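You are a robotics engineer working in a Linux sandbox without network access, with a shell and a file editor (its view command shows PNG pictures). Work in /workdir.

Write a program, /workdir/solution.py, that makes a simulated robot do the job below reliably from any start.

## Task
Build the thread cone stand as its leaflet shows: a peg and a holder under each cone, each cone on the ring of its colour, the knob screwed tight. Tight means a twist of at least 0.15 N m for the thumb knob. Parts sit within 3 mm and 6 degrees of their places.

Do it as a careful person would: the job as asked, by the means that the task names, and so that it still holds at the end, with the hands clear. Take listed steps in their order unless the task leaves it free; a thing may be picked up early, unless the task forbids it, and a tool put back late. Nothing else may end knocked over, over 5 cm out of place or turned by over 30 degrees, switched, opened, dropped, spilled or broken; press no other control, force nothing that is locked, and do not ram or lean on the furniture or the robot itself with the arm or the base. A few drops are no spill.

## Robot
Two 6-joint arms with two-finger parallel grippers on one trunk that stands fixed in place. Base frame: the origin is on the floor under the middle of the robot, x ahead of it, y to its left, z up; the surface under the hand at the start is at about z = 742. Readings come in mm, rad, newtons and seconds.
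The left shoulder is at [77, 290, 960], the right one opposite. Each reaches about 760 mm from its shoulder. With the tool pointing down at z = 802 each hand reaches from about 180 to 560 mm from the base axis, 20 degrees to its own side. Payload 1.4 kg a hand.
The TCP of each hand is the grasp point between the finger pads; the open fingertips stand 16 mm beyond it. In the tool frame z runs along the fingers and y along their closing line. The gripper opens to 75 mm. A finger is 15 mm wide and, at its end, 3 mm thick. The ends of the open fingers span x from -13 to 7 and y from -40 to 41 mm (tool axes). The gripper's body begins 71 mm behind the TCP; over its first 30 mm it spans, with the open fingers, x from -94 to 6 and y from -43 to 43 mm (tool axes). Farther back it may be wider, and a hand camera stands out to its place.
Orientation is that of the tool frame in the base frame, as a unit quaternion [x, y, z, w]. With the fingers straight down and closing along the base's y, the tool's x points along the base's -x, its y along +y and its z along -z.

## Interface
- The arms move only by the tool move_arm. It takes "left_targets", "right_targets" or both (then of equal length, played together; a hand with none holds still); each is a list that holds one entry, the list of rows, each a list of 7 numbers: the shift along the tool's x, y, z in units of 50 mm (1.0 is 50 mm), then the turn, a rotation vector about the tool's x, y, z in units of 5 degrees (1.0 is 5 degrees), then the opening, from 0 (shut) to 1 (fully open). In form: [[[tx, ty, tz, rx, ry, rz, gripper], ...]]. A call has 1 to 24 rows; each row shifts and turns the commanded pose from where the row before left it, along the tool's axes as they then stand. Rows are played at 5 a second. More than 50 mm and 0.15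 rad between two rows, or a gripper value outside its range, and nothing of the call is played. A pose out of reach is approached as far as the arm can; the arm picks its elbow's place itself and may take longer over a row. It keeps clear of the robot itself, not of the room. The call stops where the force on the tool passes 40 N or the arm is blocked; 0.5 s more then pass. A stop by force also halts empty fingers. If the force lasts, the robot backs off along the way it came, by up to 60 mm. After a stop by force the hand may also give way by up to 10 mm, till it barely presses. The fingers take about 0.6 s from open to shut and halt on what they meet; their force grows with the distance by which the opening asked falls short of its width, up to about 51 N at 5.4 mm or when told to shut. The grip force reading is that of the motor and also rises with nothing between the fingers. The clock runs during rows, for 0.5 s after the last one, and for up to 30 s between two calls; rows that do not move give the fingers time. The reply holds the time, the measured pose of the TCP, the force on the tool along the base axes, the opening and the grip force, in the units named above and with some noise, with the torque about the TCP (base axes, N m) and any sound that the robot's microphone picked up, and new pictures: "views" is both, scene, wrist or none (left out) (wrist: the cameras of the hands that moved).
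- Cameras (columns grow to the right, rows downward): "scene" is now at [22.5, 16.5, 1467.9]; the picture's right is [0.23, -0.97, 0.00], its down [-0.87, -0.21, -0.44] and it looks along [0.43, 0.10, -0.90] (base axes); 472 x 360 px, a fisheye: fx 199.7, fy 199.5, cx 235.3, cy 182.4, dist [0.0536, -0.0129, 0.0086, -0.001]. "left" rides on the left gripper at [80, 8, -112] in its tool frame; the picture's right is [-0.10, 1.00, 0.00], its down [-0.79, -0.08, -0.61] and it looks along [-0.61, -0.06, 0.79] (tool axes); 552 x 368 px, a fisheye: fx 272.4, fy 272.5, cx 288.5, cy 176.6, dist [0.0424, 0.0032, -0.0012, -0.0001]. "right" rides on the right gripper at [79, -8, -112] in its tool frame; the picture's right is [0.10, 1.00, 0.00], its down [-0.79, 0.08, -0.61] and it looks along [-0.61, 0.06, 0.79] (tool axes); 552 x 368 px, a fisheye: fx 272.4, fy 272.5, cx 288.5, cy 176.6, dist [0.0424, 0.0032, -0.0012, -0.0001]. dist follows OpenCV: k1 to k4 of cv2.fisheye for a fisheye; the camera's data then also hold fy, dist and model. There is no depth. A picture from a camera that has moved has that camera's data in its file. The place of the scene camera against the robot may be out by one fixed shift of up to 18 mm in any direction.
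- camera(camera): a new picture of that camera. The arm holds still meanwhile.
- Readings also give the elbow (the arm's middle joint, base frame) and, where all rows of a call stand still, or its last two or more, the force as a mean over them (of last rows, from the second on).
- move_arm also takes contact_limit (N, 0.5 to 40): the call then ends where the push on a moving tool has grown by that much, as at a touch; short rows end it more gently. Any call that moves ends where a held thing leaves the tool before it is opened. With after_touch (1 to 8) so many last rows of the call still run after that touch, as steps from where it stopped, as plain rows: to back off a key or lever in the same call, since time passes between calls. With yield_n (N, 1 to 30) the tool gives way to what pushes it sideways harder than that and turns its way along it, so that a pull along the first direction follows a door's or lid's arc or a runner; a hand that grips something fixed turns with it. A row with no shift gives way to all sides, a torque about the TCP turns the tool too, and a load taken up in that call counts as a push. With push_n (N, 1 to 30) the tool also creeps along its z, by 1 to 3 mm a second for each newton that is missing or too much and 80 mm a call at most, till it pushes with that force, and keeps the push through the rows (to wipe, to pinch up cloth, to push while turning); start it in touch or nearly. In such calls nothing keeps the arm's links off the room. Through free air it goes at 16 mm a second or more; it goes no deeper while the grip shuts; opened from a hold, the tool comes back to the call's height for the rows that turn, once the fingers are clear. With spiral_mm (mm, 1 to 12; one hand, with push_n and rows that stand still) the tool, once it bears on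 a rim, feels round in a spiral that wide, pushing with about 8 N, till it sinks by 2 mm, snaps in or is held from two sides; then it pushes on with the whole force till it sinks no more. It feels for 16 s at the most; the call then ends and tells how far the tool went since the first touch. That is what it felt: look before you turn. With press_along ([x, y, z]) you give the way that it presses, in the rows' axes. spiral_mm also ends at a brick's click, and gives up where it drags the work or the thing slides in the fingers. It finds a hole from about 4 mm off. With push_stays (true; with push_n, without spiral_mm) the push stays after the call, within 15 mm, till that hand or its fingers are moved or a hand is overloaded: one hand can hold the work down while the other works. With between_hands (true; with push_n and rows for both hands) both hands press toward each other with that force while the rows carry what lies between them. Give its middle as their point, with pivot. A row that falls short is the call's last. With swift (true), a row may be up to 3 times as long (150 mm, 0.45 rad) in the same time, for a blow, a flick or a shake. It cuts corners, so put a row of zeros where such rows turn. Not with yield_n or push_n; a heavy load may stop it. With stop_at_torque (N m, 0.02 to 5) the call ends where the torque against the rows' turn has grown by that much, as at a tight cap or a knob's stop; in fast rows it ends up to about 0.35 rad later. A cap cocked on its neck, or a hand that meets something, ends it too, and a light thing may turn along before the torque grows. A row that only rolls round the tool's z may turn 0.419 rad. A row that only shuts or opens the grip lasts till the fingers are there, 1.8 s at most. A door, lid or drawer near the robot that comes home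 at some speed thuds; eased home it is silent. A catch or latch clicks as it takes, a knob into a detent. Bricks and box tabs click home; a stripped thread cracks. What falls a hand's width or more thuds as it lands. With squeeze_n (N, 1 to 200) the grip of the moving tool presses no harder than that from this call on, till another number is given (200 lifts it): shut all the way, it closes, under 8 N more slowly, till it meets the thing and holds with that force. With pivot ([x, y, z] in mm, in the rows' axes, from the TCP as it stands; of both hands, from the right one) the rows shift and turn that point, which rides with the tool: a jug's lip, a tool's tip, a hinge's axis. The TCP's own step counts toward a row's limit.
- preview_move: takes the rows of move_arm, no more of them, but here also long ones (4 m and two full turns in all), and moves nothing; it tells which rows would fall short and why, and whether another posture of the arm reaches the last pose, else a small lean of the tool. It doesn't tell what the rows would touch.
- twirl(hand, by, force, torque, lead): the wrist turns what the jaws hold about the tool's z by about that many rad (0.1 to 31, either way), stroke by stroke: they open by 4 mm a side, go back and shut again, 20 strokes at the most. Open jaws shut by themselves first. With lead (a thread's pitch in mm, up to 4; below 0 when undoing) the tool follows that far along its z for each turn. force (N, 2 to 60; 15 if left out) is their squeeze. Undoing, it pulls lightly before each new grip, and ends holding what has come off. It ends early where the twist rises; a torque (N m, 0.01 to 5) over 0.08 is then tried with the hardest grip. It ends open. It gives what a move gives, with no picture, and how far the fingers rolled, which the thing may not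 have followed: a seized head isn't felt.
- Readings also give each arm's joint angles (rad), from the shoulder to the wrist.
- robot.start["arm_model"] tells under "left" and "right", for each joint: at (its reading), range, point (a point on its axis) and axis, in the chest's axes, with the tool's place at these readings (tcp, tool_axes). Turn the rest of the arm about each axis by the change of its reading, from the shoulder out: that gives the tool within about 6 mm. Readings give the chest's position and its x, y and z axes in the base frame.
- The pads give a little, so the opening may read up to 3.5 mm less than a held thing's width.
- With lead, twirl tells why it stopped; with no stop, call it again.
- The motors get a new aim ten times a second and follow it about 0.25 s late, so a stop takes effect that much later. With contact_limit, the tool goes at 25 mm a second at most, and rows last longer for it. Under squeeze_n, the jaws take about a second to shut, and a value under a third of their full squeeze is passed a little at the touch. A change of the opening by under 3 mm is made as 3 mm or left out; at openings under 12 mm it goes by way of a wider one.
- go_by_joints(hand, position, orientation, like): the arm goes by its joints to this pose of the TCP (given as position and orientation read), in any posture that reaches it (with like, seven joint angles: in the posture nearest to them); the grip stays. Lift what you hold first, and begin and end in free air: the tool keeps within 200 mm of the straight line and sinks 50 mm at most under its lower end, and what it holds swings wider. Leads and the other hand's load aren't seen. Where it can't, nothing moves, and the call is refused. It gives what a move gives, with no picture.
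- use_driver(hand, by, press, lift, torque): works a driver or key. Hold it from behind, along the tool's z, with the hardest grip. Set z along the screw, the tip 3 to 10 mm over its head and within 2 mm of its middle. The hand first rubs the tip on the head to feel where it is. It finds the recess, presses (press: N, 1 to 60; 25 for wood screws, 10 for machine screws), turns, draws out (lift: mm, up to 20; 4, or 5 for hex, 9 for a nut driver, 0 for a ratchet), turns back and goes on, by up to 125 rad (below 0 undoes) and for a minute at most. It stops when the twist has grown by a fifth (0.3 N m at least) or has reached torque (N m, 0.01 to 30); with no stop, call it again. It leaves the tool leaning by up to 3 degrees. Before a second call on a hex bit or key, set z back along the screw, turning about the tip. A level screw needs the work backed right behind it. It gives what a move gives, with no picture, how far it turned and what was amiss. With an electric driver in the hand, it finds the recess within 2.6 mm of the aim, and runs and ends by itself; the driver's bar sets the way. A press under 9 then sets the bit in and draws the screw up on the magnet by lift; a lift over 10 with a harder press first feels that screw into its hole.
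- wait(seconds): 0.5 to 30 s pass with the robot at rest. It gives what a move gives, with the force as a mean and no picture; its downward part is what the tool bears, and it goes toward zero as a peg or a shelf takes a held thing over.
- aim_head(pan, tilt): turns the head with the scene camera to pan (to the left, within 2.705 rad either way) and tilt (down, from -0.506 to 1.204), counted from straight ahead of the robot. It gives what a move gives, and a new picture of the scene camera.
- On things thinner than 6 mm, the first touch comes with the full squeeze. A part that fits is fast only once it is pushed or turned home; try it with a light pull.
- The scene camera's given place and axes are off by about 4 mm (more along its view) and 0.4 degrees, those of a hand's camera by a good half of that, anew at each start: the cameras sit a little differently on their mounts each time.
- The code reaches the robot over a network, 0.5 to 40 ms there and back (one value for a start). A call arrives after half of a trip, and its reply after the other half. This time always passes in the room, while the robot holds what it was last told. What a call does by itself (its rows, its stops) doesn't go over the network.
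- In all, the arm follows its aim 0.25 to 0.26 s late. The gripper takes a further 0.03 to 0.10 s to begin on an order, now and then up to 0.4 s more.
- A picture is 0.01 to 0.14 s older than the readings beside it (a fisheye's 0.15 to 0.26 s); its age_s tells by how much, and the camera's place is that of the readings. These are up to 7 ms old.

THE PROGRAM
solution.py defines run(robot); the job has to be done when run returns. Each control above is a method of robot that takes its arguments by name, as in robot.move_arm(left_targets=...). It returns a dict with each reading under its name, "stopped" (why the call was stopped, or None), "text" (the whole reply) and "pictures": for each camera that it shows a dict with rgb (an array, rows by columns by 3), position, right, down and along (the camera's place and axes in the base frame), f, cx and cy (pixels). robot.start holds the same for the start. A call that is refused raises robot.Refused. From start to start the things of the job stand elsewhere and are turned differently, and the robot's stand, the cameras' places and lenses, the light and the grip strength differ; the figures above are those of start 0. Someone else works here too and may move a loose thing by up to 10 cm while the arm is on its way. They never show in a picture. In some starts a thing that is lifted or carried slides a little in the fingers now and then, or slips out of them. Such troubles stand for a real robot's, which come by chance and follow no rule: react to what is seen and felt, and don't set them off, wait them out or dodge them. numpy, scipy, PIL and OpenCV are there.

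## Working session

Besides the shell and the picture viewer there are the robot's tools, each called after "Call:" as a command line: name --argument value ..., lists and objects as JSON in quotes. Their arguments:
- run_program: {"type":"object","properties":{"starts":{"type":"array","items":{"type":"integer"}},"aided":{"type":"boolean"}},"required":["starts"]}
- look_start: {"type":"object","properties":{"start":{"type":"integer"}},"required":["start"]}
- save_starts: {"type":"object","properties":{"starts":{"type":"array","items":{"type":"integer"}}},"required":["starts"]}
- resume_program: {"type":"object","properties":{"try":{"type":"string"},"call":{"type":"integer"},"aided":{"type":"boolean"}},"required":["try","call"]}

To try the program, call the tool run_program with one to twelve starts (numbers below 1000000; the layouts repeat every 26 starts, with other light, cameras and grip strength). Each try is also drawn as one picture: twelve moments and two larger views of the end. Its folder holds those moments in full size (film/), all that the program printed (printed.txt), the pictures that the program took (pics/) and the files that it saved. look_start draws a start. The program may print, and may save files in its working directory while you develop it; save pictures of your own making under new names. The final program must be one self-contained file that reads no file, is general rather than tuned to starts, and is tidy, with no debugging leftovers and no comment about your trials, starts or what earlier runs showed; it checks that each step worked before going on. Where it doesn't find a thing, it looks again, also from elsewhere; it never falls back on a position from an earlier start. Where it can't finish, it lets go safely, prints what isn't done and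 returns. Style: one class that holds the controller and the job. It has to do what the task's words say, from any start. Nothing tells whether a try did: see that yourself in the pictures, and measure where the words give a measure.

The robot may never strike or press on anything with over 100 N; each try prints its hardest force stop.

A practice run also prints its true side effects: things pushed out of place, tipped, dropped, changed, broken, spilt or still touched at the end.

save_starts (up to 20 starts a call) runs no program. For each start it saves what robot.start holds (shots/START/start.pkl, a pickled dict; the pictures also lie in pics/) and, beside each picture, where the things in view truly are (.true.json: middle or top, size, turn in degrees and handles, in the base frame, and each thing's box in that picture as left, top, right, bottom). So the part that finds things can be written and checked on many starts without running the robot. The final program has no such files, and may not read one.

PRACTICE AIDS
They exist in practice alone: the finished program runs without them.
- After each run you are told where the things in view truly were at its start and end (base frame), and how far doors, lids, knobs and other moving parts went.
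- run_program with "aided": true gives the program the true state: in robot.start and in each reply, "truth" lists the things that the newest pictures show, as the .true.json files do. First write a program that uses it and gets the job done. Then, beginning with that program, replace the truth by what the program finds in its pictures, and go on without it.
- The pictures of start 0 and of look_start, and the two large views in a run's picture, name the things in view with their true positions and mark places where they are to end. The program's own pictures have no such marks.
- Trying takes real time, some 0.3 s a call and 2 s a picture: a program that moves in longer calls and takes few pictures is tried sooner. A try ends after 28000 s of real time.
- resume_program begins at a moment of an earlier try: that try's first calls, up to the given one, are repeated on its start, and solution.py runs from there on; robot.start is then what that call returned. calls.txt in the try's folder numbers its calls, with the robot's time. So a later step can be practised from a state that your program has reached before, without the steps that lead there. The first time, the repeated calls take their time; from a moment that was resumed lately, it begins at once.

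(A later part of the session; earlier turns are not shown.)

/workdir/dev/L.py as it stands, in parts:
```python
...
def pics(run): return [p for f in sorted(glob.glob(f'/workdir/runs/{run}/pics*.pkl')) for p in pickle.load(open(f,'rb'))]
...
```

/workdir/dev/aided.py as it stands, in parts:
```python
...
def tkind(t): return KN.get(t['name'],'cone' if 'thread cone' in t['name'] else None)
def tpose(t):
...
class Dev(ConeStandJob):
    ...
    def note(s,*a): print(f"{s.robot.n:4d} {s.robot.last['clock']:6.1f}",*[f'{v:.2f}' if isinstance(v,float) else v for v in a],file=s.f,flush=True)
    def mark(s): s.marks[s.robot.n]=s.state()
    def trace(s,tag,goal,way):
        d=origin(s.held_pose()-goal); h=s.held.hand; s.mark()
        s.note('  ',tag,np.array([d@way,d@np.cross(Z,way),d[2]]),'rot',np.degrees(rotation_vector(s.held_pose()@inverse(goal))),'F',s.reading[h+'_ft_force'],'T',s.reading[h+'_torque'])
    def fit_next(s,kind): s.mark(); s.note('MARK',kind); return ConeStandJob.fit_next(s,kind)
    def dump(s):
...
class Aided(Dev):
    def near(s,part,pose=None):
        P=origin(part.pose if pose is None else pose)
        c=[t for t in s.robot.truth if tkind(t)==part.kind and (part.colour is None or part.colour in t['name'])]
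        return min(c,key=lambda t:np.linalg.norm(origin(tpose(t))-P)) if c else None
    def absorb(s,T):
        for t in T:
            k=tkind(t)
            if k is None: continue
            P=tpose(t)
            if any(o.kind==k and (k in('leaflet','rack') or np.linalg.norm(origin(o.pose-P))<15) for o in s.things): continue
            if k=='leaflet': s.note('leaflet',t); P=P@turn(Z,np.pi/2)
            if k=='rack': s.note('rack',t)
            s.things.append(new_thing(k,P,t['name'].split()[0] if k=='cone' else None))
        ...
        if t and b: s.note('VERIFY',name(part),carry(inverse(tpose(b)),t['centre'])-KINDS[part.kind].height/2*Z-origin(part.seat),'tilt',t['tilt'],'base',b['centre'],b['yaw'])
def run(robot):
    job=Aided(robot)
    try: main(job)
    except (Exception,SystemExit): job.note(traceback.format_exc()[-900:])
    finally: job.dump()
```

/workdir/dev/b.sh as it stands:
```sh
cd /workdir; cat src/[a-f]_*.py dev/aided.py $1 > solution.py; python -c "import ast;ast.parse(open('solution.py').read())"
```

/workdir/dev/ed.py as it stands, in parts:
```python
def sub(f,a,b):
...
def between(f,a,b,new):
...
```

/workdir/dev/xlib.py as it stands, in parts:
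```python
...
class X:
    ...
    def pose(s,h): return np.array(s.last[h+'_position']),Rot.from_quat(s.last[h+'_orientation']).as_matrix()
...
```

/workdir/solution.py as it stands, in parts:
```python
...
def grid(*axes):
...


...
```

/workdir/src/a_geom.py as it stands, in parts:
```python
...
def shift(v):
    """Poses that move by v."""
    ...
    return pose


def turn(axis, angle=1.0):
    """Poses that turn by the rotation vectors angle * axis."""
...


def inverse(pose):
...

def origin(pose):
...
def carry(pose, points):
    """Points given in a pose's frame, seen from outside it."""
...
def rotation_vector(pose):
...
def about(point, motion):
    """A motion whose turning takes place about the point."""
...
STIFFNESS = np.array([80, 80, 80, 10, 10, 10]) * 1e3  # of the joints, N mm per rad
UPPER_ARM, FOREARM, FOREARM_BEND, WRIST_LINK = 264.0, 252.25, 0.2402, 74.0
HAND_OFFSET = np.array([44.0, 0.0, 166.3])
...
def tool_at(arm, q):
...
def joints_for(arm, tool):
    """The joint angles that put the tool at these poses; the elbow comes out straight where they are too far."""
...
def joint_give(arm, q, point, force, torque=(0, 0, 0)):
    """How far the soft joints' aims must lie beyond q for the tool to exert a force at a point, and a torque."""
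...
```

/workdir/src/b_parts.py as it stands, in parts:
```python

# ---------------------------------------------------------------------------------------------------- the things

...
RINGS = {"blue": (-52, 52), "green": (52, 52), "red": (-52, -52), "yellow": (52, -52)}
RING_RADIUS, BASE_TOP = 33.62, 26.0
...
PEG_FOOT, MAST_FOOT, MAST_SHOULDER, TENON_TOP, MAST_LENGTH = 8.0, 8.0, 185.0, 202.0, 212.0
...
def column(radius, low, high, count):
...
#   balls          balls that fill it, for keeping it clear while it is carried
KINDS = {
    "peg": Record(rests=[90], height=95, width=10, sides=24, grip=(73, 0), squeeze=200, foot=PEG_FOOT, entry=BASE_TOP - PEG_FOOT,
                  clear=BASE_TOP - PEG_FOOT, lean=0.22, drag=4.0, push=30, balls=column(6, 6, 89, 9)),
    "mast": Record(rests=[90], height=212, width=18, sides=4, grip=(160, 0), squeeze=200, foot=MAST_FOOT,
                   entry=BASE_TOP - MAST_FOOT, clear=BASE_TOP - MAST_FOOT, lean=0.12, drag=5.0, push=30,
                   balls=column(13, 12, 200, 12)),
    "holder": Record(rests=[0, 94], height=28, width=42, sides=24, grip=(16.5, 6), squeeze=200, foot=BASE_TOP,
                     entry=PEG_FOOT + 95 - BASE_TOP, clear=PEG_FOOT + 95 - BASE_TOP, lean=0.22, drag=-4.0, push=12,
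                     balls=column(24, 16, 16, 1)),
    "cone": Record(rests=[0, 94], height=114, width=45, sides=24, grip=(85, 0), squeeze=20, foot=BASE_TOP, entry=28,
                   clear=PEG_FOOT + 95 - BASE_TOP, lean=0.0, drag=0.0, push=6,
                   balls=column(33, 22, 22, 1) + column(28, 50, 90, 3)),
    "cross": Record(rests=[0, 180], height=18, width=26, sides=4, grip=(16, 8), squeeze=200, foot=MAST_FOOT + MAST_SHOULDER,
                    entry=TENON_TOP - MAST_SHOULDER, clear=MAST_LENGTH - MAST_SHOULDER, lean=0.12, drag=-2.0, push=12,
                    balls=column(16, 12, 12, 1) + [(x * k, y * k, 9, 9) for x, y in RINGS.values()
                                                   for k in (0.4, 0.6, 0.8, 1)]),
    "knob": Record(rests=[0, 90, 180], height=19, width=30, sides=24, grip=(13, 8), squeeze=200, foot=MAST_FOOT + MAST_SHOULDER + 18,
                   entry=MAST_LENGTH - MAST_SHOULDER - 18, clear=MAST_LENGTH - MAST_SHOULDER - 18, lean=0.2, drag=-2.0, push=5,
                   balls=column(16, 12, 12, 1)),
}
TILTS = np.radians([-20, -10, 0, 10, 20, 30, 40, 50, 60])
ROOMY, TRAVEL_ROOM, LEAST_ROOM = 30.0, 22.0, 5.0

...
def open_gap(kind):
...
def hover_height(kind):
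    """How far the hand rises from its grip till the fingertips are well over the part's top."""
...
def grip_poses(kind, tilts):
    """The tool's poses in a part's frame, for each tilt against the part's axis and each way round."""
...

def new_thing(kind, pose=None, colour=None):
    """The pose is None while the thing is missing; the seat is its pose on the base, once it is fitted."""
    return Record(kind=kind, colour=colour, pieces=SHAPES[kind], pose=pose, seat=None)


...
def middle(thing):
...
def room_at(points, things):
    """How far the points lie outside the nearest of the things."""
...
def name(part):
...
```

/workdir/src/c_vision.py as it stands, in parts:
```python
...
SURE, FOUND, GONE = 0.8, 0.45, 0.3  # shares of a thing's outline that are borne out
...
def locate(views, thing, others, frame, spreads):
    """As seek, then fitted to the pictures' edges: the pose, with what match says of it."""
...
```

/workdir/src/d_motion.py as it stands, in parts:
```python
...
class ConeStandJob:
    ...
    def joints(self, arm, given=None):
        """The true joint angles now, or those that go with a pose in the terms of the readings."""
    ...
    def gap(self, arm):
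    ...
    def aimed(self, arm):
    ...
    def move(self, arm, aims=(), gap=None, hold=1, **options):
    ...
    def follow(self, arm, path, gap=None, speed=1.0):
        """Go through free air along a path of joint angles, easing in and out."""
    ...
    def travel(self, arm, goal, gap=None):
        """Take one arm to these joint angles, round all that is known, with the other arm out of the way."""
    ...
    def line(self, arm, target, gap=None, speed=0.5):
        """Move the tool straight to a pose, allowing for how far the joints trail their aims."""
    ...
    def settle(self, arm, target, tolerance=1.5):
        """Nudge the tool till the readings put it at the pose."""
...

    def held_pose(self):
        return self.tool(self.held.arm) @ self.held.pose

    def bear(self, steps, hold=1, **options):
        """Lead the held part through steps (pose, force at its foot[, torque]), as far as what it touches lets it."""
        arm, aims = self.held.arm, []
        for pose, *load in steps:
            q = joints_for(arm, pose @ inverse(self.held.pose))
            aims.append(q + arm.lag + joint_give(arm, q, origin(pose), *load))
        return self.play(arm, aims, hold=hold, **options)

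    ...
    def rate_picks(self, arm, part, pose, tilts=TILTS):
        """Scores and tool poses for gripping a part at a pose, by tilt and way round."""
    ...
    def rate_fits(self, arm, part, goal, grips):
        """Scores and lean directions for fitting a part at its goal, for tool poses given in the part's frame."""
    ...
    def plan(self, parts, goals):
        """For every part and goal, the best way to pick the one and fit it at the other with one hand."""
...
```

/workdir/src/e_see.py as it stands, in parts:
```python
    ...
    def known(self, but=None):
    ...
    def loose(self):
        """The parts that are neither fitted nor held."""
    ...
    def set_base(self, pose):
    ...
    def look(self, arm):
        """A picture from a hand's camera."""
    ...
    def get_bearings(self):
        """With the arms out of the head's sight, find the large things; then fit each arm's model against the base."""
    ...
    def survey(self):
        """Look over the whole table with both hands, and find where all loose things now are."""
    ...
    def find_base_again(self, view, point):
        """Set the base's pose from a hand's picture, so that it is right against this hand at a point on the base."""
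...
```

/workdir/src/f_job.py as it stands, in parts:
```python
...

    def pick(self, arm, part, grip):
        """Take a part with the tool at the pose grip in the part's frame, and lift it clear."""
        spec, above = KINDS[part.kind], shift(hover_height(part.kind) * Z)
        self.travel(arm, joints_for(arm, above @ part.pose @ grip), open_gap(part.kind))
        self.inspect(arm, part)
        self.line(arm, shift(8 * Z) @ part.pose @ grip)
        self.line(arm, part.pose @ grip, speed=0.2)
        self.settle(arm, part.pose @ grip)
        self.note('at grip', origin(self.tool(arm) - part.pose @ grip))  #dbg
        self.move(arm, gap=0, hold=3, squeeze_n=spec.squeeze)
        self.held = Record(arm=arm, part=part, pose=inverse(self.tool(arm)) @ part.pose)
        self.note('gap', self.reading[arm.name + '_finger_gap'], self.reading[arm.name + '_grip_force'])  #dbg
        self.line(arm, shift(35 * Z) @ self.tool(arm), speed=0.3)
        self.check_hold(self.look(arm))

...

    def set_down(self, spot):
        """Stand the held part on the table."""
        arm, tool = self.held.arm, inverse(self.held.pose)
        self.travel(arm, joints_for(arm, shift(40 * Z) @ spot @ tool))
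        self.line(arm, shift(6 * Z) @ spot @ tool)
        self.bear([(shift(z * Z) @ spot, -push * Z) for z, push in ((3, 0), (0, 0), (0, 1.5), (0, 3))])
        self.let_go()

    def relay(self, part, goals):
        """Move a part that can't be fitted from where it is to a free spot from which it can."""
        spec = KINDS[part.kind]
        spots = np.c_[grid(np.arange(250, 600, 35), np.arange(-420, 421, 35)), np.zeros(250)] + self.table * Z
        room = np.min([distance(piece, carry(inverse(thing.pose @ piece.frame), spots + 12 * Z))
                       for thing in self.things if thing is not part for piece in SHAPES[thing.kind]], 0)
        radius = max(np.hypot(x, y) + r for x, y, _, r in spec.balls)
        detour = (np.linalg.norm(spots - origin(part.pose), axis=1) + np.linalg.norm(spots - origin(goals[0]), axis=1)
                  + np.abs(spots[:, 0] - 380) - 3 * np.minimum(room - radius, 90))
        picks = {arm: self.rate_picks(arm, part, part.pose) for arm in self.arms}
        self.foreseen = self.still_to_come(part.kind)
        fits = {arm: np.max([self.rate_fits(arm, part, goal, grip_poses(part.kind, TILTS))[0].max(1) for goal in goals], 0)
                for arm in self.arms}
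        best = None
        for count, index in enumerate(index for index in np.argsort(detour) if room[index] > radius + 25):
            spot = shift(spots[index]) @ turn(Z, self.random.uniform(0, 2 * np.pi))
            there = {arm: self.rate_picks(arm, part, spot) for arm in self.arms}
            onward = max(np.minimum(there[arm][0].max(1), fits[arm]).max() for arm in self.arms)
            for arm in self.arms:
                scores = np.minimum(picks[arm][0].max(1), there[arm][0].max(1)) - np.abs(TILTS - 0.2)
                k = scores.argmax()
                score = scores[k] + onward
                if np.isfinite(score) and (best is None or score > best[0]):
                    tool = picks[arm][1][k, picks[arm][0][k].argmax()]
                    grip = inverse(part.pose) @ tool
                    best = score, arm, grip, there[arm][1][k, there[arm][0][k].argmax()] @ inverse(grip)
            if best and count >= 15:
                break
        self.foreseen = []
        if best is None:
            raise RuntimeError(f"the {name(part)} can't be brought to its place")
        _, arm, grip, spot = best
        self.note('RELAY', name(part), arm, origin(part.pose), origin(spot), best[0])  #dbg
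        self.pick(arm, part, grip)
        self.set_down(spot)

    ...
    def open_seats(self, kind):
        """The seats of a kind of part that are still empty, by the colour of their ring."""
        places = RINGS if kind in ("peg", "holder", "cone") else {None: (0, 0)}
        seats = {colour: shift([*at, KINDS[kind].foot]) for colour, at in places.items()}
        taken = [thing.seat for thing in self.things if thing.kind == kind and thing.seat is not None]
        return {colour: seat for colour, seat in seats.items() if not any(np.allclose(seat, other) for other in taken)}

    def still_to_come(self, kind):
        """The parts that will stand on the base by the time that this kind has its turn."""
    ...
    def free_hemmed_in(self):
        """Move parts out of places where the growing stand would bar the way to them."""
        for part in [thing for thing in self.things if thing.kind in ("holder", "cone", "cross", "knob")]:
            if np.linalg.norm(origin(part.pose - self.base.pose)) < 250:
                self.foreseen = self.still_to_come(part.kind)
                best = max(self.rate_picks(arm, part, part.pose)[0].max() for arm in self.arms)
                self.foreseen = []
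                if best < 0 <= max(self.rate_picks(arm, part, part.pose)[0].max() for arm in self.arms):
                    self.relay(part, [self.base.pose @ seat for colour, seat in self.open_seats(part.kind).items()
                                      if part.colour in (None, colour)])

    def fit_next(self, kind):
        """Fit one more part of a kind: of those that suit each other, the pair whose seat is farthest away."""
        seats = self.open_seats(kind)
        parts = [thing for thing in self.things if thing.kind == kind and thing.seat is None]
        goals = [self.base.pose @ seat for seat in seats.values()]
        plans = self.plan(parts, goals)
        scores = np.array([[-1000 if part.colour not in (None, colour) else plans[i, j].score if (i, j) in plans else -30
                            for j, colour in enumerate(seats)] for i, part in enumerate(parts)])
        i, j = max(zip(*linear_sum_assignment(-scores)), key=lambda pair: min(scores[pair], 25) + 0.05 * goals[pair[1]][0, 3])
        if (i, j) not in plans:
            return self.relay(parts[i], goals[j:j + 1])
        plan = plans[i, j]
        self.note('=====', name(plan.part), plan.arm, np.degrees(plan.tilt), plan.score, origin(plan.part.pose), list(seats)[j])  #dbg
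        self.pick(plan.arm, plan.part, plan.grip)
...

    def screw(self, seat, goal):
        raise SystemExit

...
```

```bash
cd /workdir && cat > /tmp/e.py <<'E'
exec(open('/workdir/dev/ed.py').read())
sub('src/a_geom.py','UPPER_ARM, FOREARM,','FLEX = 0.16  # how much more a joint gives under a load than its motor shows\nUPPER_ARM, FOREARM,')
between('src/d_motion.py','    def held_pose(','    def bear(','''    def held_pose(self):
        arm = self.held.arm
        return tool_at(arm, self.joints(arm) - FLEX * (self.aimed(arm) - self.joints(arm) - arm.lag)) @ self.held.pose

''')
sub('src/d_motion.py','aims.append(q + arm.lag + joint_give(','aims.append(q + arm.lag + (1 + FLEX) * joint_give(')
open('/workdir/src/e_see.py','a').write('''
    def inspect(self, arm, part):
        """From just above a part, see that it is still there, and exactly where."""
        found = locate([self.look(arm)], part, self.known(part), shift(middle(part)), [5, 5, 0.7, 0, 0, 2])
        self.note('inspect', origin(found.pose - part.pose), found.score, found.shown, 'err', self.error(part, found.pose))  #dbg
        if found.score < GONE:
            part.pose = None
            raise RuntimeError(f"the {name(part)} is no longer where it was")
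        part.pose = found.pose

    def grips(self):
        """Whether the fingers stand as wide as the part that they should hold."""
        return abs(self.gap(self.held.arm) + 1 - KINDS[self.held.part.kind].width) < 5

    def check_hold(self, view):
        """See that the part is in the fingers, and how it sits there."""
        part, tool = self.held.part, self.tool(self.held.arm)
        if not self.grips():
            raise RuntimeError(f"the {name(part)} is not in the fingers")
        pads = tool @ shift(KINDS[part.kind].grip[1] * Z) @ turn(Y, np.arctan2(self.held.pose[0, 2], self.held.pose[2, 2]))
        found = locate([view], part, self.known(part), pads, [1.5, 0.4, 2, 0.4, 2, 0.5])
        self.note('hold', origin(inverse(pads) @ found.pose @ inverse(part.pose) @ pads), np.degrees(rotation_vector(inverse(pads) @ found.pose @ inverse(part.pose) @ pads)), found.score, found.shown, 'err', self.error(part, part.pose), '->', self.error(part, found.pose), 'gap', self.gap(self.held.arm))  #dbg
        if found.score > GONE:
            part.pose, self.held.pose = found.pose, inverse(tool) @ found.pose
''')
between('src/f_job.py','    def pick(','    def set_down(','''    def take_hold(self, arm, part, grip):
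        """Come down on a part till the tool has the pose grip in the part's frame, and shut the fingers."""
        self.line(arm, shift(8 * Z) @ part.pose @ grip)
        self.line(arm, part.pose @ grip, speed=0.2)
        self.settle(arm, part.pose @ grip)
        self.move(arm, gap=0, hold=3, squeeze_n=KINDS[part.kind].squeeze)
        off = origin(inverse(self.tool(arm)) @ part.pose @ grip)
        self.held = Record(arm=arm, part=part, pose=shift(off * [1, 0, 1]) @ inverse(grip))
        self.note('gripped', off, self.gap(arm), self.reading[arm.name + '_grip_force'])  #dbg
        if not self.grips():
            raise RuntimeError(f"the fingers missed the {name(part)}")

    def pick(self, arm, part, grip):
        """Take a part and lift it clear."""
        self.travel(arm, joints_for(arm, shift(hover_height(part.kind) * Z) @ part.pose @ grip), open_gap(part.kind))
        self.inspect(arm, part)
        self.take_hold(arm, part, grip)
        self.line(arm, shift(35 * Z) @ self.tool(arm), speed=0.3)
        self.check_hold(self.look(arm))

    def open_fingers(self, arm, gap):
        """Take the load off the arm, so that it doesn't spring, and open its fingers."""
        self.move(arm, [self.joints(arm)], hold=0)
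        self.move(arm, [self.joints(arm)], gap, hold=3)
        arm.lag = np.zeros(6)

    def let_go(self):
        """Leave the held part where it is and rise clear of it."""
        arm, part = self.held.arm, self.held.part
        part.pose, self.held = self.held_pose() if self.grips() else None, None
        self.open_fingers(arm, open_gap(part.kind))
        self.line(arm, shift(hover_height(part.kind) * Z) @ self.tool(arm))

    def aim_at(self, seat):
        """Look from above a seat: where the held part has to go, by the base and by what stands there already."""
        kind, view = self.held.part.kind, self.look(self.held.arm)
        mouth = origin(seat) + KINDS[kind].entry * Z
        self.find_base_again(view, mouth)
        self.check_hold(view)
        goal, mouth = self.base.pose @ seat, carry(self.base.pose, mouth)
        for thing in self.things:
            if thing.kind == KINDS[kind].onto and thing.seat is not None and np.allclose(origin(thing.seat - seat)[:2], 0):
                foot = self.base.pose @ shift(origin(seat) * [1, 1, 0] + MAST_FOOT * Z)
                found = locate([view], thing, self.known(thing), foot, [0.3, 0.3, 0.5, 1, 1, 1])
                off = carry(found.pose @ inverse(thing.pose), mouth) - mouth
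                self.note('onto', off, found.score, found.shown, 'err', self.error(thing, thing.pose, 1), '->', self.error(thing, found.pose, 1))  #dbg
                if found.score > GONE:
                    goal = shift(off * [1, 1, 0]) @ goal
        return goal

    def bring(self, seat):
        """Carry the held part to just above its seat. Returns the seat as it is turned to suit, and the way to lean."""
        arm, part = self.held.arm, self.held.part
        spec = KINDS[part.kind]
        seats = seat @ turn(Z, np.arange(spec.sides) * 2 * np.pi / spec.sides)
        score, ways = self.rate_fits(arm, part, self.base.pose @ seat, inverse(seat) @ seats @ inverse(self.held.pose))
        best = stroke(score > 0)[0] if part.kind == "knob" else score.argmax()
        self.note('bring', name(part), score[best], ways[best])  #dbg
        if score[best] < 0:
            raise RuntimeError(f"the {name(part)} can't be fitted as it is held")
        self.travel(arm, joints_for(arm, shift((spec.clear + 22) * Z) @ self.base.pose @ seats[best] @ inverse(self.held.pose)))
        return seats[best], ways[best]

    def height_over(self, goal):
        return origin(self.held_pose() - goal)[2]

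    def hook_in(self, goal, way, aside):
        """Lean the part so that its rim catches in the opening, draw it to the middle and stand it up."""
        spec, arm, across = KINDS[self.held.part.kind], self.held.arm, np.cross(Z, way)
        mouth = shift(spec.entry * Z + aside * across) @ goal
        draw = np.sign(spec.drag) * way

        def at(height, along, lean):
            return shift(height * Z + along * draw) @ about(origin(mouth), turn(across, lean * spec.lean)) @ mouth

        back, tool = -abs(spec.drag), inverse(self.held.pose)
        self.line(arm, at(spec.clear - spec.entry + 14, back, 1) @ tool, speed=0.4)
        self.settle(arm, at(spec.clear - spec.entry + 14, back, 1) @ tool)
        self.line(arm, at(5, back, 1) @ tool, speed=0.2)
        self.trace('hover', mouth, way)  #dbg
        self.bear([(at(z, back, 1), -push * Z) for z, push in ((2.5, 0), (0, 0), (0, 1.5), (0, 3), (0, 3.5))])
        self.trace('touch', mouth, way)  #dbg
        self.bear([(at(-1, back * (1 - share), 1), spec.sway * (share * draw + 0.4 * side * across) - 3.5 * Z)
                   for share, side in ((0.3, 0), (0.6, 1), (0.8, -1), (1, 1), (1, -1), (1, 0))])
        self.trace('drag', mouth, way)  #dbg
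        self.bear([(at(-1 - 3 * share, 0, 1 - share), spec.sway * (1 - share) * draw - 4.5 * Z) for share in np.arange(1, 7) / 6])
        self.trace('upright', mouth, way)  #dbg

    def press(self, goal, pushes, depth=0):
        """Press the part down with each force in turn, leading it by depth, and steer the hand to stay over the goal."""
        side = np.zeros(3)
        for before, push in zip(np.r_[pushes[0], pushes], pushes):
            pads = carry(self.held_pose(), KINDS[self.held.part.kind].grip[0] * Z)
            side = np.clip(side - 0.4 * (pads - origin(goal)), -3, 3) * [1, 1, 0]
            here = shift(max(self.height_over(goal) - depth, -8) * Z) @ goal
            stopped = self.bear([(here, side - force * Z) for force in np.linspace(before, push, 4)[1:]])
            self.trace(f'push {push:.0f} {side[:2]}', goal, X)  #dbg
            if stopped:
                return

    def push_home(self, goal, force):
        """Press the part into its place with a force that grows and fades slowly."""
        self.press(goal, np.r_[np.arange(6, force, 5), force, force, 0.6 * force, 0.2 * force])

    def slide_down(self, goal):
        """Lower the part along its peg."""
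        start = origin(self.held_pose() - goal)
        self.bear([(shift([*start[:2], z]) @ goal, -Z) for z in np.linspace(start[2], 2, int(start[2] / 8) + 2)[1:]])
        self.trace('slid', goal, X)  #dbg

    def engage(self, seat, way):
        """Get the held part started in or on what takes it. Returns its goal."""
        arm, part = self.held.arm, self.held.part
        spec = KINDS[part.kind]
        for aside in (0, 0, 1.5, -1.5, 3, -3):
            goal = self.aim_at(seat)
            if part.kind == "knob":
                if self.start_thread(goal):
                    return goal
            elif spec.lean:
                self.hook_in(goal, way, aside)
                self.press(goal, [4, 4, 4], 4)
            else:
                self.settle(arm, shift((spec.clear + 22) * Z) @ goal @ inverse(self.held.pose))
                self.line(arm, shift(10 * Z) @ goal @ inverse(self.held.pose))
            if part.kind != "knob" and self.height_over(goal) < spec.entry - 6:
                return goal
            self.note('MISSED')  #dbg
            arm.lag = np.zeros(6)
            self.line(arm, shift((spec.clear + 22) * Z) @ goal @ inverse(self.held.pose))
        raise RuntimeError(f"the {name(part)} did not go in")

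    def sits_right(self, arm, part, seat):
        """Look at a part that has been let go at its seat, and note where it is."""
        view = self.look(arm)
        self.find_base_again(view, origin(seat))
        part.pose = self.base.pose @ seat
        found = locate([view], part, self.known(part), part.pose, [0.7, 0.7, 6, 1, 1, 2])
        off = origin(found.pose - part.pose)
        self.note('VERIFY', name(part), off, found.score, found.shown, 'true', self.true_seat(part, seat))  #dbg
        part.pose = found.pose if found.score > GONE else None
        return found.score > GONE and off[2] < 3

    def fit(self, seat):
        """Put the held part in its seat on the base and let go of it."""
        part, arm = self.held.part, self.held.arm
        seat, way = self.bring(seat)
        goal = self.engage(seat, way)
        if part.kind == "knob":
            self.screw(goal)
        else:
            if KINDS[part.kind].entry > 20:
                self.slide_down(goal)
            self.push_home(goal, KINDS[part.kind].push)
        self.let_go()
        self.sits_right(arm, part, seat)
        part.seat = seat
        self.set_base(self.base.pose)

    def start_thread(self, goal):
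        """Set the knob on the stud and stir it till it drops onto the thread. Returns whether it did."""
        arm, entry = self.held.arm, KINDS["knob"].entry
        self.line(arm, shift((entry + 6) * Z) @ goal @ inverse(self.held.pose), speed=0.2)
        self.settle(arm, shift((entry + 6) * Z) @ goal @ inverse(self.held.pose), 0.8)
        self.trace('hover', goal, X)  #dbg
        self.bear([(shift((entry + z) * Z) @ goal, -push * Z) for z, push in ((3, 0), (0, 0), (0, 1.5), (0, 3))])
        self.trace('touch', goal, X)  #dbg
        for force in (0.8, 1.6, 0.8, 0):
            self.bear([(shift((entry - 2) * Z) @ goal, force * way - 3 * Z) for way in turn(Z, np.arange(8) * np.pi / 4)[:, :3, 0]])
            self.trace('stir', goal, X)  #dbg
        return self.height_over(goal) < entry - 1

    def twist(self):
        return self.reading[self.held.arm.name + "_torque"][2]

    def screw(self, goal):
        """Turn the knob down stroke by stroke with a light grip, and when it stops, tighten it with a hard one."""
        arm, part, grip = self.held.arm, self.held.part, inverse(self.held.pose)
        step = 2 * np.pi / KINDS["knob"].sides
        first, count = stroke(self.rate_fits(arm, part, goal, turn(Z, np.arange(KINDS["knob"].sides) * step) @ grip)[0] > 0)
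        start, end = first * step, (first - count + 1) * step
        angle, stiff = -(-start % (2 * np.pi) or 2 * np.pi) + 2 * np.pi + start - 2 * np.pi * (start > 0), False
        self.note('stroke', np.degrees([start, end]))  #dbg
        angle = start - start % (2 * np.pi)
        for _ in range(60):
            here = shift(self.height_over(goal) * Z) @ goal
            if stiff:
                while angle > end and self.twist() < TIGHT:
                    angle -= 0.035 if self.twist() > STIFF else 0.1
                    self.bear([(here @ turn(Z, angle), -3 * Z)])
                    self.trace('tighten', here @ turn(Z, angle), X)  #dbg
                if self.twist() >= TIGHT:
                    return
            else:
                self.bear([(here @ turn(Z, a), -3 * Z) for a in np.linspace(angle, end, int(abs(angle - end) / 0.13) + 2)[1:]])
                self.trace('turned', goal @ turn(Z, end), X)  #dbg
            stiff, angle = self.twist() > STIFF, start
            self.open_fingers(arm, 46)
            here = shift(self.height_over(goal) * Z) @ goal
            self.follow(arm, joints_for(arm, shift(3 * Z) @ goal @ turn(Z, np.linspace(end, start, 12)[1:]) @ grip))
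            self.settle(arm, shift(3 * Z) @ goal @ turn(Z, start) @ grip, 1)
            self.knob_truth(arm)  #dbg
            self.move(arm, gap=0, hold=3, squeeze_n=200 if stiff else 10)
        raise RuntimeError("the knob does not get tight")

''')
sub('src/f_job.py','''        angle, stiff = -(-start % (2 * np.pi) or 2 * np.pi) + 2 * np.pi + start - 2 * np.pi * (start > 0), False
''','''        stiff = False
''')
between('src/f_job.py','    def relay(','    # ---------','''    def relay(self, part, goals):
        """Move a part that can't be fitted from where it is to a free spot from which it can."""
        spots = grid(np.arange(250, 600, 35), np.arange(-420, 421, 35), [self.table])
        room = room_at(spots + 12 * Z, self.known(part)) - max(np.hypot(x, y) + r for x, y, _, r in KINDS[part.kind].balls)
        detour = (np.linalg.norm(spots - origin(part.pose), axis=1) + np.linalg.norm(spots - origin(goals[0]), axis=1)
                  + np.abs(spots[:, 0] - 380) - 3 * np.minimum(room, 90))
        picks = [self.rate_picks(arm, part, part.pose) for arm in self.arms]
        self.foreseen = self.still_to_come(part.kind)
        fits = [np.max([self.rate_fits(arm, part, goal, grip_poses(part.kind, TILTS))[0].max(1) for goal in goals], 0)
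                for arm in self.arms]
        best = None
        for count, index in enumerate(index for index in np.argsort(detour) if room[index] > 25):
            spot = shift(spots[index]) @ turn(Z, self.random.uniform(0, 2 * np.pi))
            there = [self.rate_picks(arm, part, spot) for arm in self.arms]
            onward = max(np.minimum(scores.max(1), fit).max() for (scores, _), fit in zip(there, fits))
            for arm, (pick_scores, pick_tools), (set_scores, set_tools) in zip(self.arms, picks, there):
                scores = np.minimum(pick_scores.max(1), set_scores.max(1)) - np.abs(TILTS - 0.2) + onward
                k = scores.argmax()
                if np.isfinite(scores[k]) and (best is None or scores[k] > best[0]):
                    grip = inverse(part.pose) @ pick_tools[k, pick_scores[k].argmax()]
                    best = scores[k], arm, grip, set_tools[k, set_scores[k].argmax()] @ inverse(grip)
            if best and count >= 15:
                break
        self.foreseen = []
        if best is None:
            raise RuntimeError(f"the {name(part)} can't be brought to its place")
        _, arm, grip, spot = best
        self.note('RELAY', name(part), arm.name, origin(part.pose), origin(spot), best[0])  #dbg
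        self.pick(arm, part, grip)
        self.set_down(spot)

''')
sub('src/f_job.py','np.allclose(seat, other) for other in taken','np.allclose(origin(seat - other), 0) for other in taken')
sub('src/f_job.py','[thing for thing in self.things if thing.kind in ("holder", "cone", "cross", "knob")]','[thing for thing in self.known() if thing.kind in ("holder", "cone", "cross", "knob")]')
sub('src/f_job.py','''        parts = [thing for thing in self.things if thing.kind == kind and thing.seat is None]
''','''        parts = [thing for thing in self.loose() if thing.kind == kind and thing.pose is not None]
        if not parts:
            raise RuntimeError(f"no {kind} is to be seen")
''')
sub('src/f_job.py',"name(plan.part), plan.arm, np","name(plan.part), plan.arm.name, np")
between('src/f_job.py','    def screw(self, seat',None,'''    def recover(self):
        """After a step has gone wrong: get the hands clear and see anew where everything is."""
        if self.held and not self.grips():
            self.let_go()
        if self.held:
            raise SystemExit
        self.survey()

    def build(self):
        self.get_bearings()
        self.survey()
        self.report()  #dbg
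        self.free_hemmed_in()
        mishaps = 0
        for kind in KINDS:
            while self.open_seats(kind):
                try:
                    self.fit_next(kind)
                except RuntimeError as trouble:
                    self.note('TROUBLE', trouble)  #dbg
                    mishaps += 1
                    if mishaps > 3:
                        raise
                    self.recover()
                    self.report()  #dbg
''')
between('src/b_parts.py','KINDS = {','TILTS =','''KINDS = {
    "peg": Record(height=95, width=10, sides=24, rests=[90], grip=(73, 0), squeeze=200,
                  onto=None, foot=PEG_FOOT, entry=18, clear=18, lean=0.22, drag=4.0, sway=2.5, push=30,
                  balls=column(6, 6, 89, 9)),
    "mast": Record(height=212, width=18, sides=4, rests=[90], grip=(160, 0), squeeze=200,
                   onto=None, foot=MAST_FOOT, entry=18, clear=18, lean=0.12, drag=5.0, sway=2.5, push=15,
                   balls=column(13, 12, 200, 12)),
    "holder": Record(height=28, width=42, sides=24, rests=[0, 94], grip=(16.5, 6), squeeze=200,
                     onto="peg", foot=BASE_TOP, entry=77, clear=77, lean=0.22, drag=-4.0, sway=1.5, push=8,
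                     balls=column(24, 16, 16, 1)),
    "cone": Record(height=114, width=45, sides=24, rests=[0, 94], grip=(85, 0), squeeze=20,
                   onto=None, foot=BASE_TOP, entry=28, clear=77, lean=0.0, drag=0.0, sway=0.0, push=8,
                   balls=column(33, 22, 22, 1) + column(28, 50, 90, 3)),
    "cross": Record(height=18, width=28, sides=4, rests=[0, 180], grip=(16, 8), squeeze=200,
                    onto="mast", foot=MAST_FOOT + MAST_SHOULDER, entry=17, clear=27, lean=0.12, drag=-2.0, sway=1.2, push=10,
                    balls=column(16, 12, 12, 1) + [(x * k, y * k, 9, 9) for x, y in RINGS.values() for k in (0.4, 0.6, 0.8, 1)]),
    "knob": Record(height=19, width=30, sides=24, rests=[0, 90, 180], grip=(13, 8), squeeze=200,
                   onto="cross", foot=MAST_FOOT + MAST_SHOULDER + 18, entry=9.5, clear=9.5, lean=0.0, drag=0.0, sway=0.0, push=5,
                   balls=column(16, 12, 12, 1)),
}
STIFF, TIGHT = 0.11, 0.33  # readings of the twist, in N m: the knob has come down; it is tight for all the joints' friction
''')
sub('src/b_parts.py','def new_thing(','''def stroke(possible):
    """The first and the number of the longest run of possible ways round, going clockwise."""
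    runs = [np.argmin(np.r_[np.roll(possible[::-1], first + 1), False]) for first in range(len(possible))]
    return np.argmax(runs), max(runs)


def new_thing(''')
between('dev/aided.py','    def trace(','    def fit_next','''    def trace(s,tag,goal,way):
        d=origin(s.held_pose()-goal); h=s.held.arm.name; s.mark()
        s.note('  ',tag,np.array([d@way,d@np.cross(Z,way),d[2]]),'rot',np.degrees(rotation_vector(s.held_pose()@inverse(goal))),'F',s.reading[h+'_ft_force'],'T',s.reading[h+'_torque'])
''')
between('dev/aided.py','    def absorb(','def run(','''    def true(s,t):
        b=[u for u in s.robot.truth if tkind(u)=='base']
        if b: s.drift=s.base.pose@inverse(tpose(b[0]))
        return carry(s.drift,t['centre'])
    def error(s,part,pose,top=0):
        t=s.near(part,pose)
        if not t: return '?'
        return f"{carry(pose,KINDS[part.kind].height/2*Z)-s.true(t)} tilt {np.degrees(np.arccos(pose[2,2].clip(-1,1))):.1f}/{t['tilt']}"
    def true_seat(s,part,seat):
        t=s.near(part); b=s.near(s.base)
        return t and b and f"{carry(inverse(tpose(b)),t['centre'])-KINDS[part.kind].height/2*Z-origin(seat)} tilt {t['tilt']} base {b['centre']} {b['yaw']}"
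    def knob_truth(s,arm):
        if not s.robot.truth: return
        s.look(arm); T={tkind(t):t for t in s.robot.truth}
        if 'knob' in T and 'cross' in T: s.note('   KNOB',np.subtract(T['knob']['centre'],T['cross']['centre'])-18.5*Z,T['knob']['yaw'],T['knob']['tilt'],T['cross']['yaw'])
    def report(s):
        T={}
        for p in s.robot.pics[-8:]: T.update({(t['name'],tuple(np.round(t['centre']))):t for t in p['truth']})
        s.robot.truth=list(T.values()); o=[]
        for t in s.loose():
            u=t.pose is not None and s.near(t)
            o.append(name(t)+':MISSING' if t.pose is None else f"{t.kind[:2]}{np.linalg.norm(middle(t)-s.true(u)):.0f}" if u else '?')
        s.note('REPORT',*o)
''')
sub('dev/aided.py',"[part.pose if pose is None else pose)".replace('[','P=origin('),"P=origin(part.pose if pose is None else pose)-origin(getattr(s,'drift',np.eye(4))@s.base.pose-s.base.pose)")
E
python /tmp/e.py; cat dev/m0.py; sh dev/b.sh dev/m0.py; python -m pyflakes solution.py 2>&1 | head
```

```text
def main(job): job.build()
python3.13: No module named pyflakes
```

Call:
run_program --starts '[11,30,31]' --aided true

```text
start 11: the program ran to its end; ended at 344 s after 191 calls; force stops 0; side effects: cs peg3 is still touched; picture: runs/024_start11/film.png
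truly, at the start (base frame, mm): cone stand base middle [361.0, 4.0, 753.0], turned -100.0 degrees; spool peg middle [479.0, 349.0, 793.0], turned -93.0 degrees; cone holder middle [199.0, -25.0, 754.0], turned -135.0 degrees; red thread cone middle [414.0, -310.0, 797.0], turned -95.0 degrees; spool peg middle [477.0, 299.0, 793.0], turned -93.0 degrees; cone holder middle [378.0, 456.0, 754.0], turned 133.0 degrees; yellow thread cone middle [419.0, -182.0, 797.0], turned -81.0 degrees; spool peg middle [475.0, 249.0, 793.0], turned -93.0 degrees; cone holder middle [508.0, -90.0, 754.0], turned -33.0 degrees; green thread cone middle [326.0, -207.0, 797.0], turned -96.0 degrees; spool peg middle [473.0, 199.0, 793.0], turned -93.0 degrees; cone holder middle [253.0, 391.0, 754.0], turned -140.0 degrees; blue thread cone middle [516.0, -307.0, 797.0], turned -15.0 degrees; square mast middle [470.0, 149.0, 852.0], turned -93.0 degrees; thread guide cross middle [205.0, -199.0, 749.0], turned -7.0 degrees; thumb knob middle [388.0, 278.0, 749.0], turned 45.0 degrees
truly, at the end (base frame, mm): cone stand base middle [335.0, 24.0, 753.0], turned -100.0 degrees; spool peg middle [414.0, 137.0, 761.0], turned 73.0 degrees; cone holder middle [343.0, 184.0, 754.0], turned -69.0 degrees; red thread cone middle [414.0, -310.0, 797.0], turned -95.0 degrees; yellow thread cone middle [419.0, -182.0, 797.0], turned -81.0 degrees; cone holder middle [508.0, -90.0, 754.0], turned -33.0 degrees; green thread cone middle [326.0, -207.0, 797.0], turned -96.0 degrees; spool peg middle [389.0, -45.0, 835.0], turned -43.0 degrees; cone holder middle [253.0, 391.0, 754.0], turned -140.0 degrees; blue thread cone middle [516.0, -307.0, 797.0], turned -15.0 degrees; square mast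 middle [470.0, 150.0, 852.0], turned -92.0 degrees; thread guide cross middle [205.0, -199.0, 749.0], turned -7.0 degrees; cone stand leaflet middle [708.0, -5.0, 872.0], turned -91.0 degrees; peg holder middle [474.0, 247.0, 753.0], turned -92.0 degrees

start 30: the program ran to its end; ended at 742 s after 426 calls; force stops 0; side effects: cs holder2 is still touched; picture: runs/024_start30/film.png
truly, at the start (base frame, mm): cone stand base middle [431.0, -35.0, 751.0], turned -83.0 degrees; spool peg middle [406.0, 361.0, 791.0], turned -83.0 degrees; cone holder middle [273.0, 8.0, 752.0], turned 70.0 degrees; red thread cone middle [592.0, -293.0, 795.0], turned 48.0 degrees; spool peg middle [412.0, 312.0, 791.0], turned -83.0 degrees; cone holder middle [306.0, 270.0, 752.0], turned -72.0 degrees; yellow thread cone middle [495.0, -231.0, 795.0], turned -76.0 degrees; spool peg middle [418.0, 262.0, 791.0], turned -83.0 degrees; cone holder middle [561.0, 437.0, 752.0], turned 136.0 degrees; green thread cone middle [370.0, -379.0, 795.0], turned 49.0 degrees; spool peg middle [424.0, 212.0, 791.0], turned -83.0 degrees; cone holder middle [350.0, 144.0, 752.0], turned -15.0 degrees; blue thread cone middle [614.0, -187.0, 795.0], turned -96.0 degrees; square mast middle [430.0, 163.0, 850.0], turned -83.0 degrees; thread guide cross middle [361.0, -247.0, 747.0], turned 81.0 degrees; thumb knob middle [538.0, 221.0, 747.0], turned -160.0 degrees
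truly, at the end (base frame, mm): cone stand base middle [406.0, -7.0, 751.0], turned -82.0 degrees; spool peg middle [362.0, -66.0, 794.0], turned 147.0 degrees; cone holder middle [450.0, 52.0, 778.0], turned -110.0 degrees; red thread cone middle [592.0, -293.0, 795.0], turned 48.0 degrees; cone holder middle [362.0, -66.0, 778.0], turned -113.0 degrees; yellow thread cone middle [495.0, -231.0, 795.0], turned -76.0 degrees; spool peg middle [349.0, 36.0, 793.0], turned -116.0 degrees; cone holder middle [350.0, 38.0, 870.0], turned 94.0 degrees; green thread cone middle [370.0, -379.0, 795.0], turned 49.0 degrees; spool peg middle [450.0, 52.0, 793.0], turned -51.0 degrees; cone holder middle [464.0, -52.0, 778.0], turned 97.0 degrees; blue thread cone middle [614.0, -187.0, 795.0], turned -96.0 degrees; square mast middle [406.0, -7.0, 852.0], turned -172.0 degrees; thread guide cross middle [361.0, -247.0, 747.0], turned 81.0 degrees; thumb knob middle [538.0, 221.0, 747.0], turned -160.0 degrees; peg holder middle [417.0, 260.0, 751.0], turned -83.0 degrees

start 31: the program ran to its end; ended at 1247 s after 736 calls; force stops 0; side effects: none; picture: runs/024_start31/film.png
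truly, at the start (base frame, mm): cone stand base middle [429.0, -140.0, 744.0], turned 166.0 degrees; spool peg middle [592.0, 228.0, 785.0], turned -103.0 degrees; cone holder middle [635.0, -1.0, 745.0], turned -166.0 degrees; red thread cone middle [530.0, -328.0, 788.0], turned -61.0 degrees; spool peg middle [580.0, 179.0, 785.0], turned -103.0 degrees; cone holder middle [422.0, 119.0, 745.0], turned -177.0 degrees; yellow thread cone middle [570.0, -239.0, 788.0], turned 83.0 degrees; spool peg middle [569.0, 130.0, 785.0], turned -103.0 degrees; cone holder middle [463.0, 236.0, 745.0], turned -68.0 degrees; green thread cone middle [392.0, -543.0, 788.0], turned 93.0 degrees; spool peg middle [557.0, 81.0, 785.0], turned -103.0 degrees; cone holder middle [638.0, 95.0, 745.0], turned -101.0 degrees; blue thread cone middle [254.0, -264.0, 788.0], turned -147.0 degrees; square mast middle [546.0, 33.0, 843.0], turned -103.0 degrees; thread guide cross middle [397.0, -333.0, 740.0], turned 154.0 degrees; thumb knob middle [358.0, 171.0, 741.0], turned 60.0 degrees
truly, at the end (base frame, mm): cone stand base middle [388.0, -93.0, 744.0], turned -172.0 degrees; spool peg middle [470.0, 42.0, 750.0], turned -47.0 degrees; cone holder middle [416.0, -115.0, 771.0], turned 165.0 degrees; red thread cone middle [420.0, -36.0, 780.0], turned -73.0 degrees; spool peg middle [351.0, -121.0, 762.0], turned 69.0 degrees; cone holder middle [478.0, -115.0, 771.0], turned 131.0 degrees; yellow thread cone middle [330.0, -49.0, 814.0], turned -68.0 degrees; spool peg middle [329.0, -49.0, 787.0], turned -140.0 degrees; cone holder middle [329.0, -49.0, 771.0], turned -118.0 degrees; green thread cone middle [341.0, -157.0, 786.0], turned 119.0 degrees; cone holder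 middle [342.0, -93.0, 777.0], turned -168.0 degrees; blue thread cone middle [479.0, -114.0, 814.0], turned -170.0 degrees; square mast middle [389.0, -92.0, 845.0], turned -172.0 degrees; thread guide cross middle [389.0, -92.0, 933.0], turned -175.0 degrees; thumb knob middle [389.0, -92.0, 952.0], turned 88.0 degrees; peg holder middle [567.0, 128.0, 744.0], turned -103.0 degrees
```

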